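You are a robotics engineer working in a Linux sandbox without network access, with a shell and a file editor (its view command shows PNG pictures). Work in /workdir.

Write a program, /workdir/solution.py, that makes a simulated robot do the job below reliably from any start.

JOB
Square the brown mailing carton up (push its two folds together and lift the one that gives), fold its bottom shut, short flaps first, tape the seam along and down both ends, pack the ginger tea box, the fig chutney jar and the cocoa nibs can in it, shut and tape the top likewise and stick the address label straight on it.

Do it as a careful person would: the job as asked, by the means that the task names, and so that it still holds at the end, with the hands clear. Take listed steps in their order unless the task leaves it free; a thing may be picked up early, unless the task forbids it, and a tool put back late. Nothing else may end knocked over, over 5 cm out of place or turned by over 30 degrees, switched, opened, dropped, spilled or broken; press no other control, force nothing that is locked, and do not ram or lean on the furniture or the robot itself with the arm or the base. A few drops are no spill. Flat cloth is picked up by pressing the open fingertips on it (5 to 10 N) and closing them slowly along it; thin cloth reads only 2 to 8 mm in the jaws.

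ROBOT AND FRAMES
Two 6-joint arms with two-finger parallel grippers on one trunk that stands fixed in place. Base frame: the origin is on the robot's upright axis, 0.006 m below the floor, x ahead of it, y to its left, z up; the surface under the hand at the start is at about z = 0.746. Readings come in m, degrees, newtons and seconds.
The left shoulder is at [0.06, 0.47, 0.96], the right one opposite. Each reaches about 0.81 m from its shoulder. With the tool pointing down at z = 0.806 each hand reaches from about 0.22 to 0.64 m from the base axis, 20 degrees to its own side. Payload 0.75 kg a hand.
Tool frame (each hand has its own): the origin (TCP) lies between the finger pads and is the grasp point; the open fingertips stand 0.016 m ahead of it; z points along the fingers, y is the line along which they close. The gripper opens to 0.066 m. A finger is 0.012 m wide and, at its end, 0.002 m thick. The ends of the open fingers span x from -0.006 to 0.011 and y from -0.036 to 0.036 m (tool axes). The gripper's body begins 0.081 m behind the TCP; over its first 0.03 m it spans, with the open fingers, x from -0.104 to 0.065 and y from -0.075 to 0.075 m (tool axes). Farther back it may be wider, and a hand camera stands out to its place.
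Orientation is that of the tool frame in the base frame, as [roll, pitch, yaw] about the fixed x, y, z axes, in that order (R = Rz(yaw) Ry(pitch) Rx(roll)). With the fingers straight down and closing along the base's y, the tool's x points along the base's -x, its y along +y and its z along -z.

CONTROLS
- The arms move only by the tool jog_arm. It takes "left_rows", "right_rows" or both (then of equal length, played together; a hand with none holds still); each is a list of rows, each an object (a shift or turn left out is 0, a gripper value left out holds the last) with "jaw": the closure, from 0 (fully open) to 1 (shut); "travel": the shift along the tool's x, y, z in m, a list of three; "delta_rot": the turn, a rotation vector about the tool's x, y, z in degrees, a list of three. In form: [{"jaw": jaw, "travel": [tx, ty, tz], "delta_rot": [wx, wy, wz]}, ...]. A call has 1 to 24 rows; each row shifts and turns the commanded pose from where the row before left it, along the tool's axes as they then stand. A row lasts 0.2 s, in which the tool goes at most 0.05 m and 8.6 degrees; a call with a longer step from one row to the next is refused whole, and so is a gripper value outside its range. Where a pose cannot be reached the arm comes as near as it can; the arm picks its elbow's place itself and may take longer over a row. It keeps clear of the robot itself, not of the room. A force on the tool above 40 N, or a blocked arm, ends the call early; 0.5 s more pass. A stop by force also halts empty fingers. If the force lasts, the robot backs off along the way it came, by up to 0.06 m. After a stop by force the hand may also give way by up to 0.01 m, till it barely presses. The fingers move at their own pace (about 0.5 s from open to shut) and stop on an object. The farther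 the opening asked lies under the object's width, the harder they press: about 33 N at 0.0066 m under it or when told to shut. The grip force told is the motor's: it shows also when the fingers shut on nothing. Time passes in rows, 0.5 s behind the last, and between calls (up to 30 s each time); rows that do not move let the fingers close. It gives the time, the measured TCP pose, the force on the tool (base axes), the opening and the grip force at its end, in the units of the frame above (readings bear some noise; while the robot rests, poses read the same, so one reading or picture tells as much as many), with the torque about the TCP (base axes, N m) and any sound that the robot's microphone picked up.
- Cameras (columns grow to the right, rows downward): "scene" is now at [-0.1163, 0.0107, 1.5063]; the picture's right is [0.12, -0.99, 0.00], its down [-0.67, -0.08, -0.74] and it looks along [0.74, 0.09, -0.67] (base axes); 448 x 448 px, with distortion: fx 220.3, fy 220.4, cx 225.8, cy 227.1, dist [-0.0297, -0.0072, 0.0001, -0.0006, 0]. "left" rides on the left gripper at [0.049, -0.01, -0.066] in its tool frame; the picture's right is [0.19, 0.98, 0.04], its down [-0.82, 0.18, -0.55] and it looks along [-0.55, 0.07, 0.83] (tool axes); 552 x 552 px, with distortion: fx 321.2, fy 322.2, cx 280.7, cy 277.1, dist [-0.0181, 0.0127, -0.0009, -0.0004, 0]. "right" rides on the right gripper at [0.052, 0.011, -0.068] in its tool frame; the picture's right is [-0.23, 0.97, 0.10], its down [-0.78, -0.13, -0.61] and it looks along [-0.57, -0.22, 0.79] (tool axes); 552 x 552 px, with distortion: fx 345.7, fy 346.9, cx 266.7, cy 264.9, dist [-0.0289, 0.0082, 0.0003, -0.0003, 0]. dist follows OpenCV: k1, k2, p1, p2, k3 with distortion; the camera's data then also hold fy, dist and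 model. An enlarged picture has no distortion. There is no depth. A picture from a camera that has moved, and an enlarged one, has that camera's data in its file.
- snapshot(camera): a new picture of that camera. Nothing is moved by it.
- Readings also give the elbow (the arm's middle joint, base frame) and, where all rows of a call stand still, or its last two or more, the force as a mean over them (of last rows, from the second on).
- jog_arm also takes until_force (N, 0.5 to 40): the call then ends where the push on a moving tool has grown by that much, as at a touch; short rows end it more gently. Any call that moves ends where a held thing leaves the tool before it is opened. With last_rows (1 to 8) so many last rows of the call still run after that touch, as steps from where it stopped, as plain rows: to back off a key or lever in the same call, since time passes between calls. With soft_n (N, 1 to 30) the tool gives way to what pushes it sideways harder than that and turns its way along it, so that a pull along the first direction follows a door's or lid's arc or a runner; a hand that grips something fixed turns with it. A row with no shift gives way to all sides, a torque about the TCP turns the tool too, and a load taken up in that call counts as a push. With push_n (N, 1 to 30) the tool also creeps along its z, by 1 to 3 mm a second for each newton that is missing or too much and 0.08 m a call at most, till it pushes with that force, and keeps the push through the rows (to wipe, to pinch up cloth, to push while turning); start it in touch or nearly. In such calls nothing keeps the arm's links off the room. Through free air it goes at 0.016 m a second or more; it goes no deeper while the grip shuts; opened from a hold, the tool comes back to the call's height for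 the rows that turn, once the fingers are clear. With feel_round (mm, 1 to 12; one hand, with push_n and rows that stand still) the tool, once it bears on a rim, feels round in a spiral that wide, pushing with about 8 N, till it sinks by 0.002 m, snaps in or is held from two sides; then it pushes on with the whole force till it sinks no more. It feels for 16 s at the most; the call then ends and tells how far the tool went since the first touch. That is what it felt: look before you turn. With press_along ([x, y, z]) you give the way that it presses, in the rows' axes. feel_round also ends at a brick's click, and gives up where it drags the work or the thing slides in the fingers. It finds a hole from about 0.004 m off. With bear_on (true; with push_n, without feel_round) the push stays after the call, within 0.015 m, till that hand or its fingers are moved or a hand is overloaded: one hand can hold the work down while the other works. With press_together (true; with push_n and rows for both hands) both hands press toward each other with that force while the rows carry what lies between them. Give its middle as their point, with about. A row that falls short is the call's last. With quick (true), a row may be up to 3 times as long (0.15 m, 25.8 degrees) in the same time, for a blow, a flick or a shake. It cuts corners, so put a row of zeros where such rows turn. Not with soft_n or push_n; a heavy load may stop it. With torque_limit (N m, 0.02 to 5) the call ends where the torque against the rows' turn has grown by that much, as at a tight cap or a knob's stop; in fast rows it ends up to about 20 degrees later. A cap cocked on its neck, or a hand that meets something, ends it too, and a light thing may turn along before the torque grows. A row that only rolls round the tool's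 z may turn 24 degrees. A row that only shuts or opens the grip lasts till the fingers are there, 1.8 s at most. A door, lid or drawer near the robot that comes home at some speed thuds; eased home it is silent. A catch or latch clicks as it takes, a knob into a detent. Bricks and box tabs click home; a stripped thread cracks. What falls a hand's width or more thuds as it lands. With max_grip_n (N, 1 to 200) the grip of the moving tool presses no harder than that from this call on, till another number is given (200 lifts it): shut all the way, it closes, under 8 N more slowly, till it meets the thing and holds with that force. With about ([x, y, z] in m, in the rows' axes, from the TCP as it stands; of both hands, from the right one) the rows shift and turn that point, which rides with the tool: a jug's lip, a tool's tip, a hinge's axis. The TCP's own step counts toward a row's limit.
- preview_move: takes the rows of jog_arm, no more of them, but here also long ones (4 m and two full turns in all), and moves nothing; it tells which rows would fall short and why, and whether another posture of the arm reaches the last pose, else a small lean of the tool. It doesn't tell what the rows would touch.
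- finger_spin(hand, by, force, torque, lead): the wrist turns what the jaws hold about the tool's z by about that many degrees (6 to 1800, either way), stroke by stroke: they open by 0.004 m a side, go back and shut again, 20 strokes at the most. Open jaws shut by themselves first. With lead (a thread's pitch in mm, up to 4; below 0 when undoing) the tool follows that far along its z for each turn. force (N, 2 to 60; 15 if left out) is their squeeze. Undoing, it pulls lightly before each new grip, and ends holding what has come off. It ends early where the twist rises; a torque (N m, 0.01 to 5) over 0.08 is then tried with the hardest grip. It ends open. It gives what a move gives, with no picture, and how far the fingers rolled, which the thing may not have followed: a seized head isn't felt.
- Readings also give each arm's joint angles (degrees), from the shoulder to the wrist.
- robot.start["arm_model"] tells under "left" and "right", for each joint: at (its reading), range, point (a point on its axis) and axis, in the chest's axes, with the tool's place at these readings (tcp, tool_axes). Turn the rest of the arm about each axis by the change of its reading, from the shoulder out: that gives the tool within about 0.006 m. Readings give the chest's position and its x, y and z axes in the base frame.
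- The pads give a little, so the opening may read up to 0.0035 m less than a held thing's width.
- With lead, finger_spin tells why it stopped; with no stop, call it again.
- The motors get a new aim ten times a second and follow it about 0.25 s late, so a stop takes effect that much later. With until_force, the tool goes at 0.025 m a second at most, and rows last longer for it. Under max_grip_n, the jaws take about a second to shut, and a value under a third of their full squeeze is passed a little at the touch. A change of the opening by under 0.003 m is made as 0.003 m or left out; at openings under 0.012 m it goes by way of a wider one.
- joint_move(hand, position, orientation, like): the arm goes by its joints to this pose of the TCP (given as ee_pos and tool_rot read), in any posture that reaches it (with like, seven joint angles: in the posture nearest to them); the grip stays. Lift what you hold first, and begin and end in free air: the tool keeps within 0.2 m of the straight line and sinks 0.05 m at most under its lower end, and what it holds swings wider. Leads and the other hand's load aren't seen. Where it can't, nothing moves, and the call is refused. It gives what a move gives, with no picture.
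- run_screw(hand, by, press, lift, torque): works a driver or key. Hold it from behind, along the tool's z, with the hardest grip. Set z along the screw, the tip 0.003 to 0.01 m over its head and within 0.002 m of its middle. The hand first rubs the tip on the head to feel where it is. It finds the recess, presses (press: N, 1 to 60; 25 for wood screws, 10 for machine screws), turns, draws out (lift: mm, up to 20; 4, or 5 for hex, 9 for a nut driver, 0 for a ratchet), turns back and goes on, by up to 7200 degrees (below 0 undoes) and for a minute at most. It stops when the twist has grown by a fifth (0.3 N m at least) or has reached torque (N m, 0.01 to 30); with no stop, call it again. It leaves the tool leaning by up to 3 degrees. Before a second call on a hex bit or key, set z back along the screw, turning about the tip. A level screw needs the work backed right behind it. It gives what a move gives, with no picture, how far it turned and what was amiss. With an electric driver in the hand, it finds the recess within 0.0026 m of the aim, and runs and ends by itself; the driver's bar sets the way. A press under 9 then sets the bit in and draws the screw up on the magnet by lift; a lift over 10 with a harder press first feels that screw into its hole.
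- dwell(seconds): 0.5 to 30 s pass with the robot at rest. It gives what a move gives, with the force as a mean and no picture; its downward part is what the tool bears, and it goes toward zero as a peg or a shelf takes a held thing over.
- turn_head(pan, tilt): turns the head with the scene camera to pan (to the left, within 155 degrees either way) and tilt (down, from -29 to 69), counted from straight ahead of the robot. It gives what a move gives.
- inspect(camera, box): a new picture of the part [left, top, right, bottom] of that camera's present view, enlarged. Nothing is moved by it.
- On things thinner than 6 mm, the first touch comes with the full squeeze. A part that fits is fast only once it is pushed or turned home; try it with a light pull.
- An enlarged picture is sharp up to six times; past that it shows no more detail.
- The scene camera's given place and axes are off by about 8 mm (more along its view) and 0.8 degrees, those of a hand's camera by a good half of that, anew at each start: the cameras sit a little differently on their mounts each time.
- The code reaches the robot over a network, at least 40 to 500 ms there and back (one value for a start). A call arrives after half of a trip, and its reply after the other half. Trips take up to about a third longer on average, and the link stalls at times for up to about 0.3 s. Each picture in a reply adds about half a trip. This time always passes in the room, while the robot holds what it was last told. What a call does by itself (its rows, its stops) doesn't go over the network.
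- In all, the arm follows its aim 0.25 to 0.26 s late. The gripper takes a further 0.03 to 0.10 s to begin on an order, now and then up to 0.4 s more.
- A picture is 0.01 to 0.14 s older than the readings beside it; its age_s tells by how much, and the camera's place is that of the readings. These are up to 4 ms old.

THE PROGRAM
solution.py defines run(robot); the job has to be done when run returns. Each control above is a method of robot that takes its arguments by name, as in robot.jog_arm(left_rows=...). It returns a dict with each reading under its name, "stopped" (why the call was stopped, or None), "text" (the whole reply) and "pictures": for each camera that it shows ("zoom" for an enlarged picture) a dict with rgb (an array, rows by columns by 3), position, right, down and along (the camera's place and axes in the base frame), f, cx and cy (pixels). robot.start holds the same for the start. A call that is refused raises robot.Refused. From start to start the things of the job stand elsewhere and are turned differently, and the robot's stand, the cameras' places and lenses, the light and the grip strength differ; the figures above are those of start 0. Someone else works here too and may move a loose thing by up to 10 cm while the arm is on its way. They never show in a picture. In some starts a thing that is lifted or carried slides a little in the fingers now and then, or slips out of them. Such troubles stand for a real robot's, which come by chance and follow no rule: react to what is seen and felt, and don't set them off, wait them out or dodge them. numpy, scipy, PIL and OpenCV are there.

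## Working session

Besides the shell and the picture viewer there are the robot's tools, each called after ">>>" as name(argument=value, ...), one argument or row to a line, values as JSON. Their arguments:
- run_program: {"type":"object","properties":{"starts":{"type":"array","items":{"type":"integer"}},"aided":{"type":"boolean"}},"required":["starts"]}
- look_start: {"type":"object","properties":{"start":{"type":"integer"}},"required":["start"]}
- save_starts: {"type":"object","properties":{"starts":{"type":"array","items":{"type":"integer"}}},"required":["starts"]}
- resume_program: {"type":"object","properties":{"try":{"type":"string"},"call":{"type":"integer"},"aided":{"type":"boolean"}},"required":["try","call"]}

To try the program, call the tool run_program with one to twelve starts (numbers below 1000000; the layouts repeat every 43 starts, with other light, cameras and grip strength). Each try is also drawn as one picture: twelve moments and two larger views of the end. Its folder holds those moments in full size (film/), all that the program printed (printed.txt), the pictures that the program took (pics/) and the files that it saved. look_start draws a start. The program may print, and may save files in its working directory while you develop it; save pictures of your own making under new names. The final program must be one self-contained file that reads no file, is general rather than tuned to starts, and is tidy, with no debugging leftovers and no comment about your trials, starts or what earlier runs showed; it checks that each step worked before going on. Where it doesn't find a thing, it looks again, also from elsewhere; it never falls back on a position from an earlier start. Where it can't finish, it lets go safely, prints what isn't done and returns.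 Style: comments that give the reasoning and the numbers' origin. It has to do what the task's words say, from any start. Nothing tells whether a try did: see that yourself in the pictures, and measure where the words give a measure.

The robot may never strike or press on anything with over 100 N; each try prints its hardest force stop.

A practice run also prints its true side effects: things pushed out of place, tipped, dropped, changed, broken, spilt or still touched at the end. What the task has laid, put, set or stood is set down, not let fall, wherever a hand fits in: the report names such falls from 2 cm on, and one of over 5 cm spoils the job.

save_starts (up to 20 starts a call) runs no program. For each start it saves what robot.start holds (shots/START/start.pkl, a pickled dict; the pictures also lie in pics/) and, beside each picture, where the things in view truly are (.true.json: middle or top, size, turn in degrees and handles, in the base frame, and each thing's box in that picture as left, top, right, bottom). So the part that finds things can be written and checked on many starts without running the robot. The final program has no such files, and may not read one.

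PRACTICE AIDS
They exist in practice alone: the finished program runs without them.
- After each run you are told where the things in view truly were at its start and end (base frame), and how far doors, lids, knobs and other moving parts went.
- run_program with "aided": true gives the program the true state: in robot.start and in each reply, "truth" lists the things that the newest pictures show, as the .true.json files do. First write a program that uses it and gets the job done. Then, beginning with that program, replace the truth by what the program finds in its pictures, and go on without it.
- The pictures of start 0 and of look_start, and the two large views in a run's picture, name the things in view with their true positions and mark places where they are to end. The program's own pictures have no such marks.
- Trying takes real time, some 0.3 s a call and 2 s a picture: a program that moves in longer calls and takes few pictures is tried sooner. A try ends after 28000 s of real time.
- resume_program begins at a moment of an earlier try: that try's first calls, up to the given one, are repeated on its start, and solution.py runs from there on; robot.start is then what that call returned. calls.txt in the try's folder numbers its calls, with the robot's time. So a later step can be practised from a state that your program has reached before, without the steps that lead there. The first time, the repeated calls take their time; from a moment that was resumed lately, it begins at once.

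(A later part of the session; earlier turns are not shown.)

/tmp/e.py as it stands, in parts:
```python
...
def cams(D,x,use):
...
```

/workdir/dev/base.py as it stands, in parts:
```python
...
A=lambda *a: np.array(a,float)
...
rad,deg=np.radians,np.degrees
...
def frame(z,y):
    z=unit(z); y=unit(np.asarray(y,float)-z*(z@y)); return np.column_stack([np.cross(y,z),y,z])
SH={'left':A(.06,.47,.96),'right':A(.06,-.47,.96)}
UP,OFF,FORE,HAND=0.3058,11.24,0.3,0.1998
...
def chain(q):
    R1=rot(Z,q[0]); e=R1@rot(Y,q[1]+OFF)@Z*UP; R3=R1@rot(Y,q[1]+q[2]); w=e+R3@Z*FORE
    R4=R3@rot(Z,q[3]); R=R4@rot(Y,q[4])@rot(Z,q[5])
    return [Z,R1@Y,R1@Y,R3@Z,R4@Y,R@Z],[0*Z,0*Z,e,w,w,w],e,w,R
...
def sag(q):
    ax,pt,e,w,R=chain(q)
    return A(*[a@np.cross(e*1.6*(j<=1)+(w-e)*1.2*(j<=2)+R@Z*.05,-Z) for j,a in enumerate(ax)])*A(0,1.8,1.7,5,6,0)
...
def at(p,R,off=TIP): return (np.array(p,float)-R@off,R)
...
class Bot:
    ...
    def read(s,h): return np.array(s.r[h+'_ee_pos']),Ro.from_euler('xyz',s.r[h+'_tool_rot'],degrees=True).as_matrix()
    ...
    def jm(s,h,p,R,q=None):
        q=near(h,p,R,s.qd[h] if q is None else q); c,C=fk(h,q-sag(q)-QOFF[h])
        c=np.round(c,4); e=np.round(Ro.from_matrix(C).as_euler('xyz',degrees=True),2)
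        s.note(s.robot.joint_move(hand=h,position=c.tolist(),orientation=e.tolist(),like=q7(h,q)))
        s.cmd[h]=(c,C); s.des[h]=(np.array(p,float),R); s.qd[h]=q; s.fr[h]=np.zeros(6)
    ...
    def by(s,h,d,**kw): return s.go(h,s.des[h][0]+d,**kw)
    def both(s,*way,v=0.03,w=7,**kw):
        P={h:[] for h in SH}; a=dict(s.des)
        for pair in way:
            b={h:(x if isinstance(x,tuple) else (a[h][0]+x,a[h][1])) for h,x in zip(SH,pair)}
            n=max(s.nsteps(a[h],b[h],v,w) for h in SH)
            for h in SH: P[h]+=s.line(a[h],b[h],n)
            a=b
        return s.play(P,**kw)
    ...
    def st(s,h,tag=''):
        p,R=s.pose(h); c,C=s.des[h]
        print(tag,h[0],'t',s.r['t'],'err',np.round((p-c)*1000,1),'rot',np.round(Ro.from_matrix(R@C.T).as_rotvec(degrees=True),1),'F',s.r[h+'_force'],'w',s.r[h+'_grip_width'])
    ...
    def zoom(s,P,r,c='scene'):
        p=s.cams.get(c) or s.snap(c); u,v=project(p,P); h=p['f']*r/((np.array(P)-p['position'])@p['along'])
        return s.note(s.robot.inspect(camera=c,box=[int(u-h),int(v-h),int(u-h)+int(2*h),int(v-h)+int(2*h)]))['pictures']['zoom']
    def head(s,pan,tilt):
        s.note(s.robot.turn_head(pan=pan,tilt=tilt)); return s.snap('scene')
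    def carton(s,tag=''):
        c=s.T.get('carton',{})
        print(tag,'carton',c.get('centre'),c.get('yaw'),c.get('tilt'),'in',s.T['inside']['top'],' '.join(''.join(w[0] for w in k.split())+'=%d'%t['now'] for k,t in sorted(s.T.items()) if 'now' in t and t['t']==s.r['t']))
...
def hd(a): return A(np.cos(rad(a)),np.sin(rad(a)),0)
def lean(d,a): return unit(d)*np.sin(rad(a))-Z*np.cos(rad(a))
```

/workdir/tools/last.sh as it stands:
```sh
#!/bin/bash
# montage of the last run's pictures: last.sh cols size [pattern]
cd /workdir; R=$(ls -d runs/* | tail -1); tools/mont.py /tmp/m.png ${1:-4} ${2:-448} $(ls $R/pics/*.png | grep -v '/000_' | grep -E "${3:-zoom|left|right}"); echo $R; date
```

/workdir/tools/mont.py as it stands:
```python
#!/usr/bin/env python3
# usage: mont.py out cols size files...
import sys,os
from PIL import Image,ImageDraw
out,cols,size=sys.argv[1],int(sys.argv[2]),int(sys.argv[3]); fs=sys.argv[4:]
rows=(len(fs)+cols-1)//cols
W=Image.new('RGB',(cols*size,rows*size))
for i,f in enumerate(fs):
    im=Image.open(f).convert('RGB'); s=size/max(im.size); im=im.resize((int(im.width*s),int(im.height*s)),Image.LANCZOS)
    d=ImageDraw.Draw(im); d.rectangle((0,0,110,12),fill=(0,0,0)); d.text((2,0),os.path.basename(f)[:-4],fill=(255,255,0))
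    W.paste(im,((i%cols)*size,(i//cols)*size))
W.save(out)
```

>>> run_program(
  starts=[16],
  aided=true,
)

```text
start 16: the program ran to its end; ended at 43 s after 19 calls; force stops 0; side effects: parcel right is still touched; parcel left is still touched; parcel right bottom is still touched; picture: runs/010_start16/film.png
truly, at the start (base frame, m): brown mailing carton middle [0.44, -0.133, 0.739], turned -101.0 degrees; ginger tea box middle [0.271, 0.129, 0.766], turned -34.0 degrees; brown mailing carton inside top [0.396, -0.124, 0.815], turned -101.0 degrees; fig chutney jar middle [0.41, 0.119, 0.77], turned -80.0 degrees; cocoa nibs can middle [0.339, 0.207, 0.77], turned -114.0 degrees; address label middle [0.537, 0.135, 0.812], turned -70.0 degrees; brown mailing carton front bottom flap middle [0.352, -0.116, 0.739], turned to 0.0 degrees (shut 90.0, open 0.0); brown mailing carton back bottom flap middle [0.324, -0.263, 0.748], turned to 0.0 degrees (shut 90.0, open 0.0); brown mailing carton back wall middle [0.412, -0.28, 0.748], turned to 178.0 degrees (shut 90.0, open 0.0); brown mailing carton left bottom flap middle [0.363, -0.082, 0.745], turned to 0.0 degrees (shut 90.0, open 0.0); brown mailing carton left wall middle [0.446, -0.098, 0.745], turned to 2.0 degrees (shut 90.0, open 0.0); brown mailing carton front top flap middle [0.527, -0.149, 0.739], turned to 0.0 degrees (shut 90.0, open 0.0); brown mailing carton back top flap middle [0.499, -0.296, 0.748], turned to 0.0 degrees (shut 90.0, open 0.0); brown mailing carton left top flap middle [0.53, -0.114, 0.745], turned to 0.0 degrees (shut 90.0, open 0.0); label feeder middle [0.561, 0.144, 0.774], turned -70.0 degrees; carton leaflet middle [0.695, -0.222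, 0.87], turned -92.0 degrees
truly, at the end (base frame, m): brown mailing carton middle [0.45, -0.137, 0.772], turned -101.0 degrees; ginger tea box middle [0.271, 0.129, 0.766], turned -34.0 degrees; brown mailing carton inside top [0.41, -0.106, 0.845], turned -101.0 degrees; fig chutney jar middle [0.41, 0.119, 0.77], turned -80.0 degrees; cocoa nibs can middle [0.339, 0.207, 0.77], turned -114.0 degrees; address label middle [0.537, 0.136, 0.812], turned -70.0 degrees; brown mailing carton right wall middle [0.422, -0.285, 0.867], turned to 36.0 degrees (shut 90.0, open 0.0); brown mailing carton left wall middle [0.462, -0.076, 0.802], turned to 36.0 degrees (shut 90.0, open 0.0); brown mailing carton right bottom flap middle [0.338, -0.269, 0.866], turned to -0.0 degrees (shut 90.0, open 0.0); brown mailing carton left bottom flap middle [0.378, -0.06, 0.802], turned to 0.0 degrees (shut 90.0, open 0.0); brown mailing carton back wall middle [0.433, -0.223, 0.896], turned to 144.0 degrees (shut 90.0, open 0.0); brown mailing carton right top flap middle [0.505, -0.301, 0.866], turned to -0.0 degrees (shut 90.0, open 0.0); brown mailing carton left top flap middle [0.545, -0.092, 0.802], turned to 0.0 degrees (shut 90.0, open 0.0); brown mailing carton back bottom flap middle [0.346, -0.207, 0.896], turned to 0.0 degrees (shut 90.0, open 0.0); brown mailing carton front bottom flap middle [0.363, -0.121, 0.772], turned to 0.1 degrees (shut 90.0, open 0.0); brown mailing carton back top flap middle [0.521, -0.24, 0.896], turned to 0.0 degrees (shut 90.0, open 0.0)
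truly, parts that move: brown mailing carton front bottom flap turns from 90 (shut) to 0 (open) degrees: 0 at the start, 0 to 0.1 on the way, 0.1 at the end; brown mailing carton back bottom flap turns from 90 (shut) to 0 (open) degrees: 0 at the start, 0 to 0 on the way, 0 at the end; brown mailing carton back wall turns from 90 (shut) to 0 (open) degrees: 178 at the start, 133.8 to 178 on the way, 144 at the end; brown mailing carton left bottom flap turns from 90 (shut) to 0 (open) degrees: 0 at the start, 0 to 0 on the way, 0 at the end; brown mailing carton left wall turns from 90 (shut) to 0 (open) degrees: 2 at the start, 2 to 46.3 on the way, 36 at the end; brown mailing carton front top flap turns from 90 (shut) to 0 (open) degrees: 0 at the start, 0 to 0 on the way, 0 at the end; brown mailing carton back top flap turns from 90 (shut) to 0 (open) degrees: 0 at the start, 0 to 0 on the way, 0 at the end; brown mailing carton left top flap turns from 90 (shut) to 0 (open) degrees: 0 at the start, 0 to 0 on the way, 0 at the end
 l t 10.8 err [ 2.1 -2.7 12.4] rot [-0.8 -0.5 -0. ] F [-14.9, 11.7, 13.8] w 0.0659
 r t 10.8 err [-0.8 -1.2 -0. ] rot [-0.   0.2  0. ] F [-7.6, 2.7, 5.6] w 0.0659
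touch carton [0.448, -0.128, 0.739] -101.0 0 in [0.404, -0.119, 0.815] bbf=0 btf=0 bw=178 fbf=0 ftf=0 lbf=0 ltf=0 lw=2 rbf=0
 l t 13.4 err [10.   8.8  2.6] rot [ 0.4 -1.4  0.1] F [-14.4, 21.8, 9.0] w 0.0659
 r t 13.4 err [ 0.9 -8.5 -0.2] rot [-0.2  0.1 -0.7] F [3.1, -15.4, 4.4] w 0.0659
arc15 carton [0.454, -0.124, 0.739] -101.0 0 in [0.41, -0.116, 0.815] bbf=0 btf=0 bw=166 fbf=0 ftf=0 lbf=0 ltf=0 lw=13 rbf=0
 l t 18.3 err [15.1 13.2  2.8] rot [ 0.5 -1.4  0.6] F [-10.7, 23.3, 10.3] w 0.0659
 r t 18.3 err [  2.6 -16.5  -3.2] rot [-1.5 -1.2 -0.5] F [1.1, -26.4, -5.6] w 0.0659
arc45 carton [0.454, -0.124, 0.739] -100.0 0 in [0.41, -0.116, 0.815] bbf=0 btf=0 bw=133 fbf=0 ftf=0 lbf=0 ltf=0 lw=46 rbf=0 rtf=0
 l t 22.0 err [15.3 14.5  2.7] rot [ 0.6 -2.  -0.3] F [-8.1, 23.3, 12.8] w 0.0659
 r t 22.0 err [  9.3 -14.3  12.3] rot [-0.1 -1.9 -1.9] F [-5.6, -23.8, 16.0] w 0.0659
arc90 carton [0.452, -0.128, 0.793] -101.0 30 in [0.415, -0.083, 0.859] bbf=0 btf=0 bw=143 fbf=0 ftf=0 lbf=0 ltf=0 lw=36 rbf=0 rtf=0 rw=36
 l t 26.9 err [1.6 1.7 1.3] rot [ 0.2 -0.4 -0.2] F [-9.3, 10.8, 5.0] w 0.0659
 r t 26.9 err [ 0.1 -0.9 -1.3] rot [-0.2  0.1  0. ] F [-9.4, -2.5, 4.1] w 0.0659
rel carton [0.45, -0.137, 0.772] -101.0 18 in [0.41, -0.106, 0.845] bbf=0 btf=0 bw=144 fbf=0 lbf=0 ltf=0 lw=36 rbf=0 rtf=0 rw=36
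 l t 31.7 err [0.8 0.8 1.5] rot [ 0.2 -0.4 -0.3] F [-10.8, 9.2, 4.6] w 0.0659
 r t 31.7 err [-0.1 -0.  -1.3] rot [-0.1  0.3  0.1] F [8.9, 0.5, -7.3] w 0.0659
wait carton [0.45, -0.137, 0.772] -101.0 18 in [0.41, -0.106, 0.845] bbf=0 btf=0 bw=144 fbf=0 lbf=0 ltf=0 lw=36 rbf=0 rtf=0 rw=36
 l t 42.8 err [0.8 0.8 1.5] rot [ 0.2 -0.4 -0.3] F [-9.3, 9.1, 6.0] w 0.0659
 r t 42.8 err [-0.1 -0.  -1.3] rot [-0.1  0.3  0.1] F [7.6, 0.4, -7.3] w 0.0659
```

```bash
cd /workdir; tools/last.sh
```

```text
runs/010_start16
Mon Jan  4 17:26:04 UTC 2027
```

View /tmp/m.png

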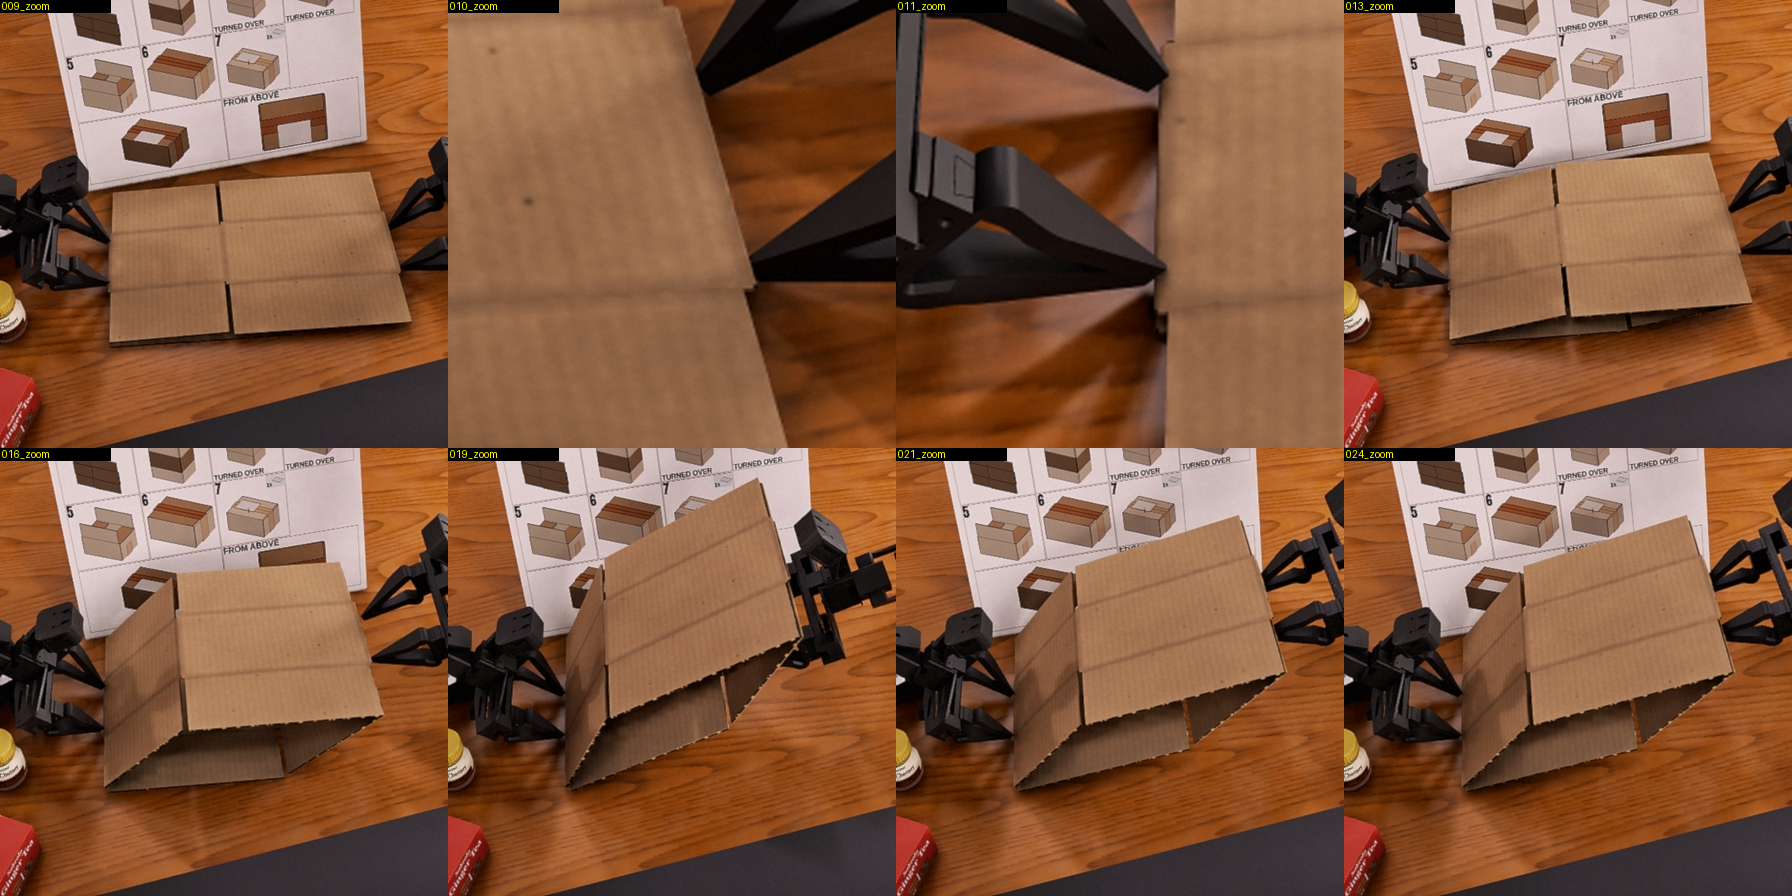

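```bash
cd /workdir; cat >> dev/base.py <<'EOF'
class Count:
    def __init__(s,robot,n=0): s._r=robot; s.n=n; s.start=robot.start; s.Refused=robot.Refused
    def __getattr__(s,k):
        def f(**kw):
            s.n+=1
            return getattr(s._r,k)(**kw)
        return f
def ck(b,name):
    d={k:v for k,v in b.__dict__.items() if k!='robot'}; d['cams']={c:{k:v for k,v in p.items() if k!='rgb'} for c,p in b.cams.items()}
    d['r']={k:v for k,v in b.r.items() if k!='pictures'}
    pickle.dump((b.robot.n,d),open('ck_%s.pkl'%name,'wb')); print('CK',name,b.robot.n)
STATE=None
def begin(robot):
    if STATE is None: return Bot(Count(robot))
    import base64
    n,d=pickle.loads(base64.b64decode(STATE)); b=Bot.__new__(Bot); b.__dict__=d; b.robot=Count(robot,n); return b
LOW=A(.009,0,.016)
EOF
cat > tools/mk.sh <<'EOF'
#!/bin/bash
# mk.sh script [checkpoint file]
cd /workdir; cat dev/base.py > solution.py
[ -n "$2" ] && echo "STATE='$(base64 -w0 $2)'" >> solution.py
cat $1 >> solution.py; python3 -m py_compile solution.py
EOF
cat > dev/e4.py <<'EOF'
def run(robot):
    b=begin(robot); c=b.T['carton']; zt=b.zt=c['foot_top_z'][0]
    u=hd(c['yaw']); v=np.cross(Z,u); C=A(*c['centre'][:2],zt)
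    b.head(-15,52)
    def look(tag): b.zoom(C+u*.05+Z*.08,.27); b.carton(tag); b.st('left'); b.st('right')
    RL=lambda a: frame(lean(u,35+a*.22),v); RR=lambda a: frame(lean(-u,max(0,17-a*.3)),-v)
    L=C-u*.11; F=C+u*.26; SIDE=A(-.005,0,.008)
    b.jm('left',*at(L-u*.015+Z*.1,RL(0))); b.jm('right',*at(F+u*.015+Z*.1,RR(0)))
    b.both((at(L-u*.018,RL(0),LOW),at(F+u*.02+Z*.011,RR(0),SIDE)),v=.01); b.st('left'); b.st('right')
    def arc(a,sq=.004):
        s=u*.04*min(a,60)/60
        return (at(L-u*.002+s+Z*.001,RL(a),LOW),at(C+s+u*(.11-sq+.003)+(u*np.cos(rad(a))+Z*np.sin(rad(a)))*.146+Z*.006*(1-a/120),RR(a),SIDE))
    b.both(arc(2),v=.003); look('touch')
    for a0,a1 in [(3,15),(15,60),(60,100)]:
        b.both(*[arc(a) for a in np.arange(a0,a1+.1,1 if a0<10 else 2.5)]); look('arc%d'%a1)
    b.by('right',u*.06+Z*.01,v=.005); look('rel')
    b.by('left',-u*.03+Z*.05,v=.005); look('rel')
    ck(b,'sq')
EOF
tools/mk.sh dev/e4.py
```

```text
(no output)
```

>>> run_program(
  starts=[16],
  aided=true,
)

```text
start 16: the program ran to its end; ended at 30 s after 17 calls; force stops 3, the hardest at 44 N; side effects: none; picture: runs/011_start16/film.png
truly, at the start (base frame, m): brown mailing carton middle [0.44, -0.133, 0.739], turned -101.0 degrees; ginger tea box middle [0.271, 0.129, 0.766], turned -34.0 degrees; brown mailing carton inside top [0.396, -0.124, 0.815], turned -101.0 degrees; fig chutney jar middle [0.41, 0.119, 0.77], turned -80.0 degrees; cocoa nibs can middle [0.339, 0.207, 0.77], turned -114.0 degrees; address label middle [0.537, 0.135, 0.812], turned -70.0 degrees; brown mailing carton front bottom flap middle [0.352, -0.116, 0.739], turned to 0.0 degrees (shut 90.0, open 0.0); brown mailing carton back bottom flap middle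 [0.324, -0.263, 0.748], turned to 0.0 degrees (shut 90.0, open 0.0); brown mailing carton back wall middle [0.412, -0.28, 0.748], turned to 178.0 degrees (shut 90.0, open 0.0); brown mailing carton left bottom flap middle [0.363, -0.082, 0.745], turned to 0.0 degrees (shut 90.0, open 0.0); brown mailing carton left wall middle [0.446, -0.098, 0.745], turned to 2.0 degrees (shut 90.0, open 0.0); brown mailing carton front top flap middle [0.527, -0.149, 0.739], turned to 0.0 degrees (shut 90.0, open 0.0); brown mailing carton back top flap middle [0.499, -0.296, 0.748], turned to 0.0 degrees (shut 90.0, open 0.0); brown mailing carton left top flap middle [0.53, -0.114, 0.745], turned to 0.0 degrees (shut 90.0, open 0.0); label feeder middle [0.561, 0.144, 0.774], turned -70.0 degrees; carton leaflet middle [0.695, -0.222, 0.87], turned -92.0 degrees
truly, at the end (base frame, m): brown mailing carton middle [0.451, -0.152, 0.739], turned -102.0 degrees; ginger tea box middle [0.271, 0.129, 0.766], turned -34.0 degrees; brown mailing carton inside top [0.408, -0.143, 0.815], turned -102.0 degrees; fig chutney jar middle [0.41, 0.119, 0.77], turned -80.0 degrees; cocoa nibs can middle [0.339, 0.207, 0.77], turned -114.0 degrees; address label middle [0.537, 0.135, 0.812], turned -70.0 degrees; brown mailing carton left wall middle [0.459, -0.118, 0.745], turned to 2.0 degrees (shut 90.0, open 0.0); brown mailing carton left bottom flap middle [0.376, -0.1, 0.745], turned to 0.2 degrees (shut 90.0, open 0.0); brown mailing carton left top flap middle [0.542, -0.135, 0.745], turned to 0.2 degrees (shut 90.0, open 0.0); label feeder middle [0.561, 0.144, 0.774], turned -70.0 degrees; brown mailing carton right wall middle [0.413, -0.333, 0.741], turned to 2.0 degrees (shut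 90.0, open 0.0); brown mailing carton front bottom flap middle [0.365, -0.134, 0.739], turned to 0.1 degrees (shut 90.0, open 0.0); brown mailing carton front top flap middle [0.538, -0.17, 0.739], turned to 0.0 degrees (shut 90.0, open 0.0); red tape gun middle [0.431, -0.574, 0.766], turned -35.0 degrees; brown mailing carton right bottom flap middle [0.33, -0.315, 0.741], turned to -0.0 degrees (shut 90.0, open 0.0); brown mailing carton back wall middle [0.42, -0.299, 0.748], turned to 178.0 degrees (shut 90.0, open 0.0)
truly, parts that move: brown mailing carton front bottom flap turns from 90 (shut) to 0 (open) degrees: 0 at the start, 0 to 0.2 on the way, 0.1 at the end; brown mailing carton back bottom flap turns from 90 (shut) to 0 (open) degrees: 0 at the start, 0 to 0.4 on the way, 0.4 at the end; brown mailing carton back wall turns from 90 (shut) to 0 (open) degrees: 178 at the start, 178 to 178 on the way, 178 at the end; brown mailing carton left bottom flap turns from 90 (shut) to 0 (open) degrees: 0 at the start, 0 to 0.2 on the way, 0.2 at the end; brown mailing carton left wall turns from 90 (shut) to 0 (open) degrees: 2 at the start, 2 to 2 on the way, 2 at the end; brown mailing carton front top flap turns from 90 (shut) to 0 (open) degrees: 0 at the start, 0 to 0 on the way, 0 at the end; brown mailing carton back top flap turns from 90 (shut) to 0 (open) degrees: 0 at the start, 0 to 0 on the way, 0 at the end; brown mailing carton left top flap turns from 90 (shut) to 0 (open) degrees: 0 at the start, 0 to 0.2 on the way, 0.2 at the end
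, 10.6, 4.9] w 0.0659
 r t 9.6 err [ 0.7 -0.   0. ] rot [-0.   0.1  0. ] F [1.7, -0.4, 9.5] w 0.0659
   TXT stops so far: 1, the hardest at 44 N
   TXT stopped in row 7 (right hand): the force on the tool passed its limit at 44 N (the readings are from after the stop); the commanded pose is now the measured one
touch carton [0.44, -0.135, 0.739] -101.0 0 in [0.396, -0.126, 0.815] bbf=0 btf=0 bw=178 fbf=0 ftf=0 lbf=0 ltf=0 lw=2 rbf=0
 l t 11.8 err [0. 0. 0.] rot [0. 0. 0.] F [7.7, -6.9, -0.9] w 0.0659
 r t 11.8 err [0. 0. 0.] rot [0. 0. 0.] F [1.4, -1.1, 3.8] w 0.0659
   TXT stops so far: 1, the hardest at 44 N
arc15 carton [0.443, -0.139, 0.747] -102.0 4 in [0.401, -0.124, 0.824] bbf=0 btf=0 bw=178 fbf=0 ftf=0 lbf=0 ltf=0 lw=2 rbf=0
 l t 15.5 err [8.  5.3 4. ] rot [-0.1 -1.  -0. ] F [2.6, 3.2, 5.6] w 0.0659
 r t 15.5 err [-0.9 -4.4 -2.8] rot [-0.   0.4 -0.6] F [-3.9, -6.1, -8.2] w 0.0659
   TXT stops so far: 2, the hardest at 44 N
   TXT stopped in row 18 (left hand): the force on the tool passed its limit at 40 N (the readings are from after the stop); the commanded pose is now the measured one
arc60 carton [0.45, -0.145, 0.77] -102.0 17 in [0.411, -0.114, 0.844] bbf=0 btf=0 bw=178 fbf=0 ftf=0 lbf=0 ltf=0 lw=2 rbf=0
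 l t 20.1 err [0. 0. 0.] rot [0. 0. 0.] F [0.0, 1.1, 1.6] w 0.0659
 r t 20.1 err [0. 0. 0.] rot [0. 0. 0.] F [5.5, 1.3, 2.6] w 0.0659
   TXT stops so far: 3, the hardest at 44 N
   TXT stopped in row 3 (left hand): the force on the tool passed its limit at 40 N (the readings are from after the stop); the commanded pose is now the measured one
arc100 carton [0.453, -0.145, 0.772] -102.0 18 in [0.414, -0.113, 0.845] bbf=0 btf=0 bw=178 fbf=0 ftf=0 lbf=0 ltf=0 lw=2 rbf=0
 l t 21.8 err [0. 0. 0.] rot [0. 0. 0.] F [1.6, 0.6, 2.0] w 0.0659
 r t 21.8 err [0. 0. 0.] rot [0. 0. 0.] F [5.9, 1.0, 1.6] w 0.0659
   TXT stops so far: 3, the hardest at 44 N
rel carton [0.451, -0.152, 0.739] -102.0 0 in [0.408, -0.143, 0.815] bbf=0 bw=178 fbf=0 ftf=0 lbf=0 ltf=0 lw=2 rbf=0
 l t 25.6 err [-0.3  0.3 -0.8] rot [ 0.4 -0.6 -0.5] F [2.9, -1.1, -0.2] w 0.0659
 r t 25.6 err [-2.3 -0.9 -2.4] rot [ 0.   0.4 -0.2] F [10.9, 1.4, -3.5] w 0.0659
   TXT stops so far: 3, the hardest at 44 N
rel carton [0.451, -0.152, 0.739] -102.0 0 in [0.408, -0.143, 0.815] bbf=0 bw=178 fbf=0 ftf=0 lbf=0 ltf=0 lw=2 rbf=0
 l t 29.1 err [-2.8  0.3 -7.7] rot [ 0.6 -0.2 -0.6] F [15.0, -11.6, -6.4] w 0.0659
 r t 29.1 err [-3.  -1.6 -2.9] rot [-0.   0.5 -0.3] F [11.1, 1.0, -3.9] w 0.0659
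CK sq 17
```

```bash
cd /workdir; tools/last.sh 3
```

```text
runs/011_start16
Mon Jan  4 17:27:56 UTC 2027
```

View /tmp/m.png

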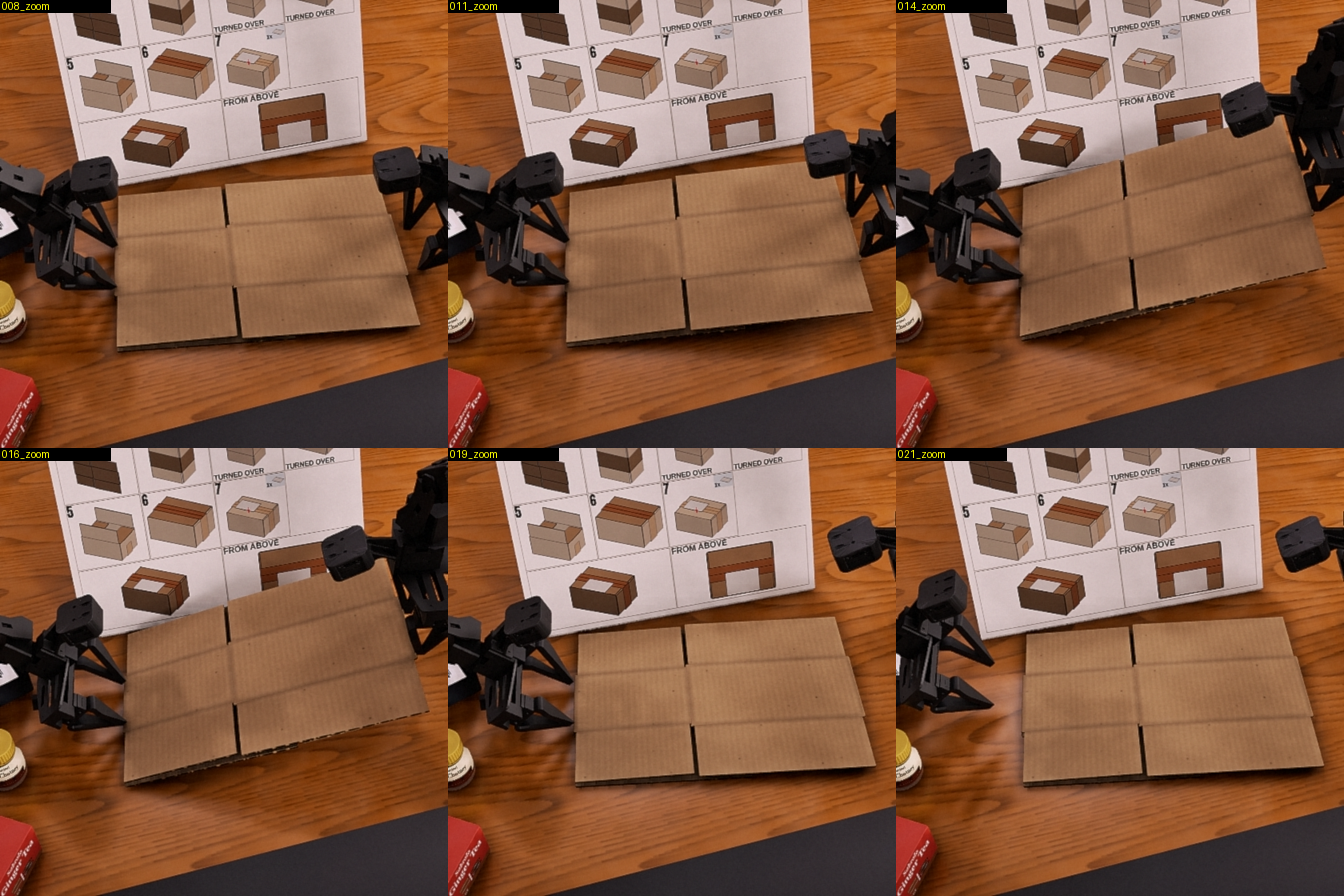

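```bash
cd /workdir; cat > /tmp/a.py <<'EOF'
exec(open('/workdir/dev/base.py').read())
np.set_printoptions(precision=1)
for run in ['007_start16','007_start3']:
  D=pickle.load(open(f'runs/{run}/joints.pkl','rb'))
  for h in SH:
    E=[d for d in D if d[0]==h and d[3][2]>55]; M=[];y=[]
    for d in E:
        ax,pt,e,w,R=chain(d[3]); p=w+R@Z*HAND
        J=np.array([np.r_[np.cross(a,p-o),a] for a,o in zip(ax,pt)]); Ji=np.linalg.inv(J)[:3]
        M.append(np.hstack([Ji*rad(d[3]-d[2]),(Ji*rad(sag(d[3])))[:,1:5]])); y.append(d[4])
    M=np.vstack(M); y=np.concatenate(y); c=np.linalg.lstsq(M,y,rcond=None)[0]
    print(run,h,c,np.std(y-M@c),np.std(y))
EOF
python3 /tmp/a.py
```

```text
007_start16 left [  72.6   95.2  130.5   56.4  -75.6  -65.6  -85.4  -56.5 -128.   -31.1] 2.580923275653804 4.660604321210811
007_start16 right [  59.3  110.6  131.2  178.2  -16.2  -30.7 -105.7  -58.6 -269.   -71.3] 2.3545899488126074 7.180877226114673
007_start3 left [ 48.3  91.8 110.3  67.8  11.4 -67.4 -71.2 -45.3 -88.7 293.9] 2.694597483986611 4.916315736063609
007_start3 right [  51.7  130.5  114.9  145.4  -13.8  -71.4 -129.7  -53.6 -368.5 -106.3] 2.631272870711972 6.627629920709929
```

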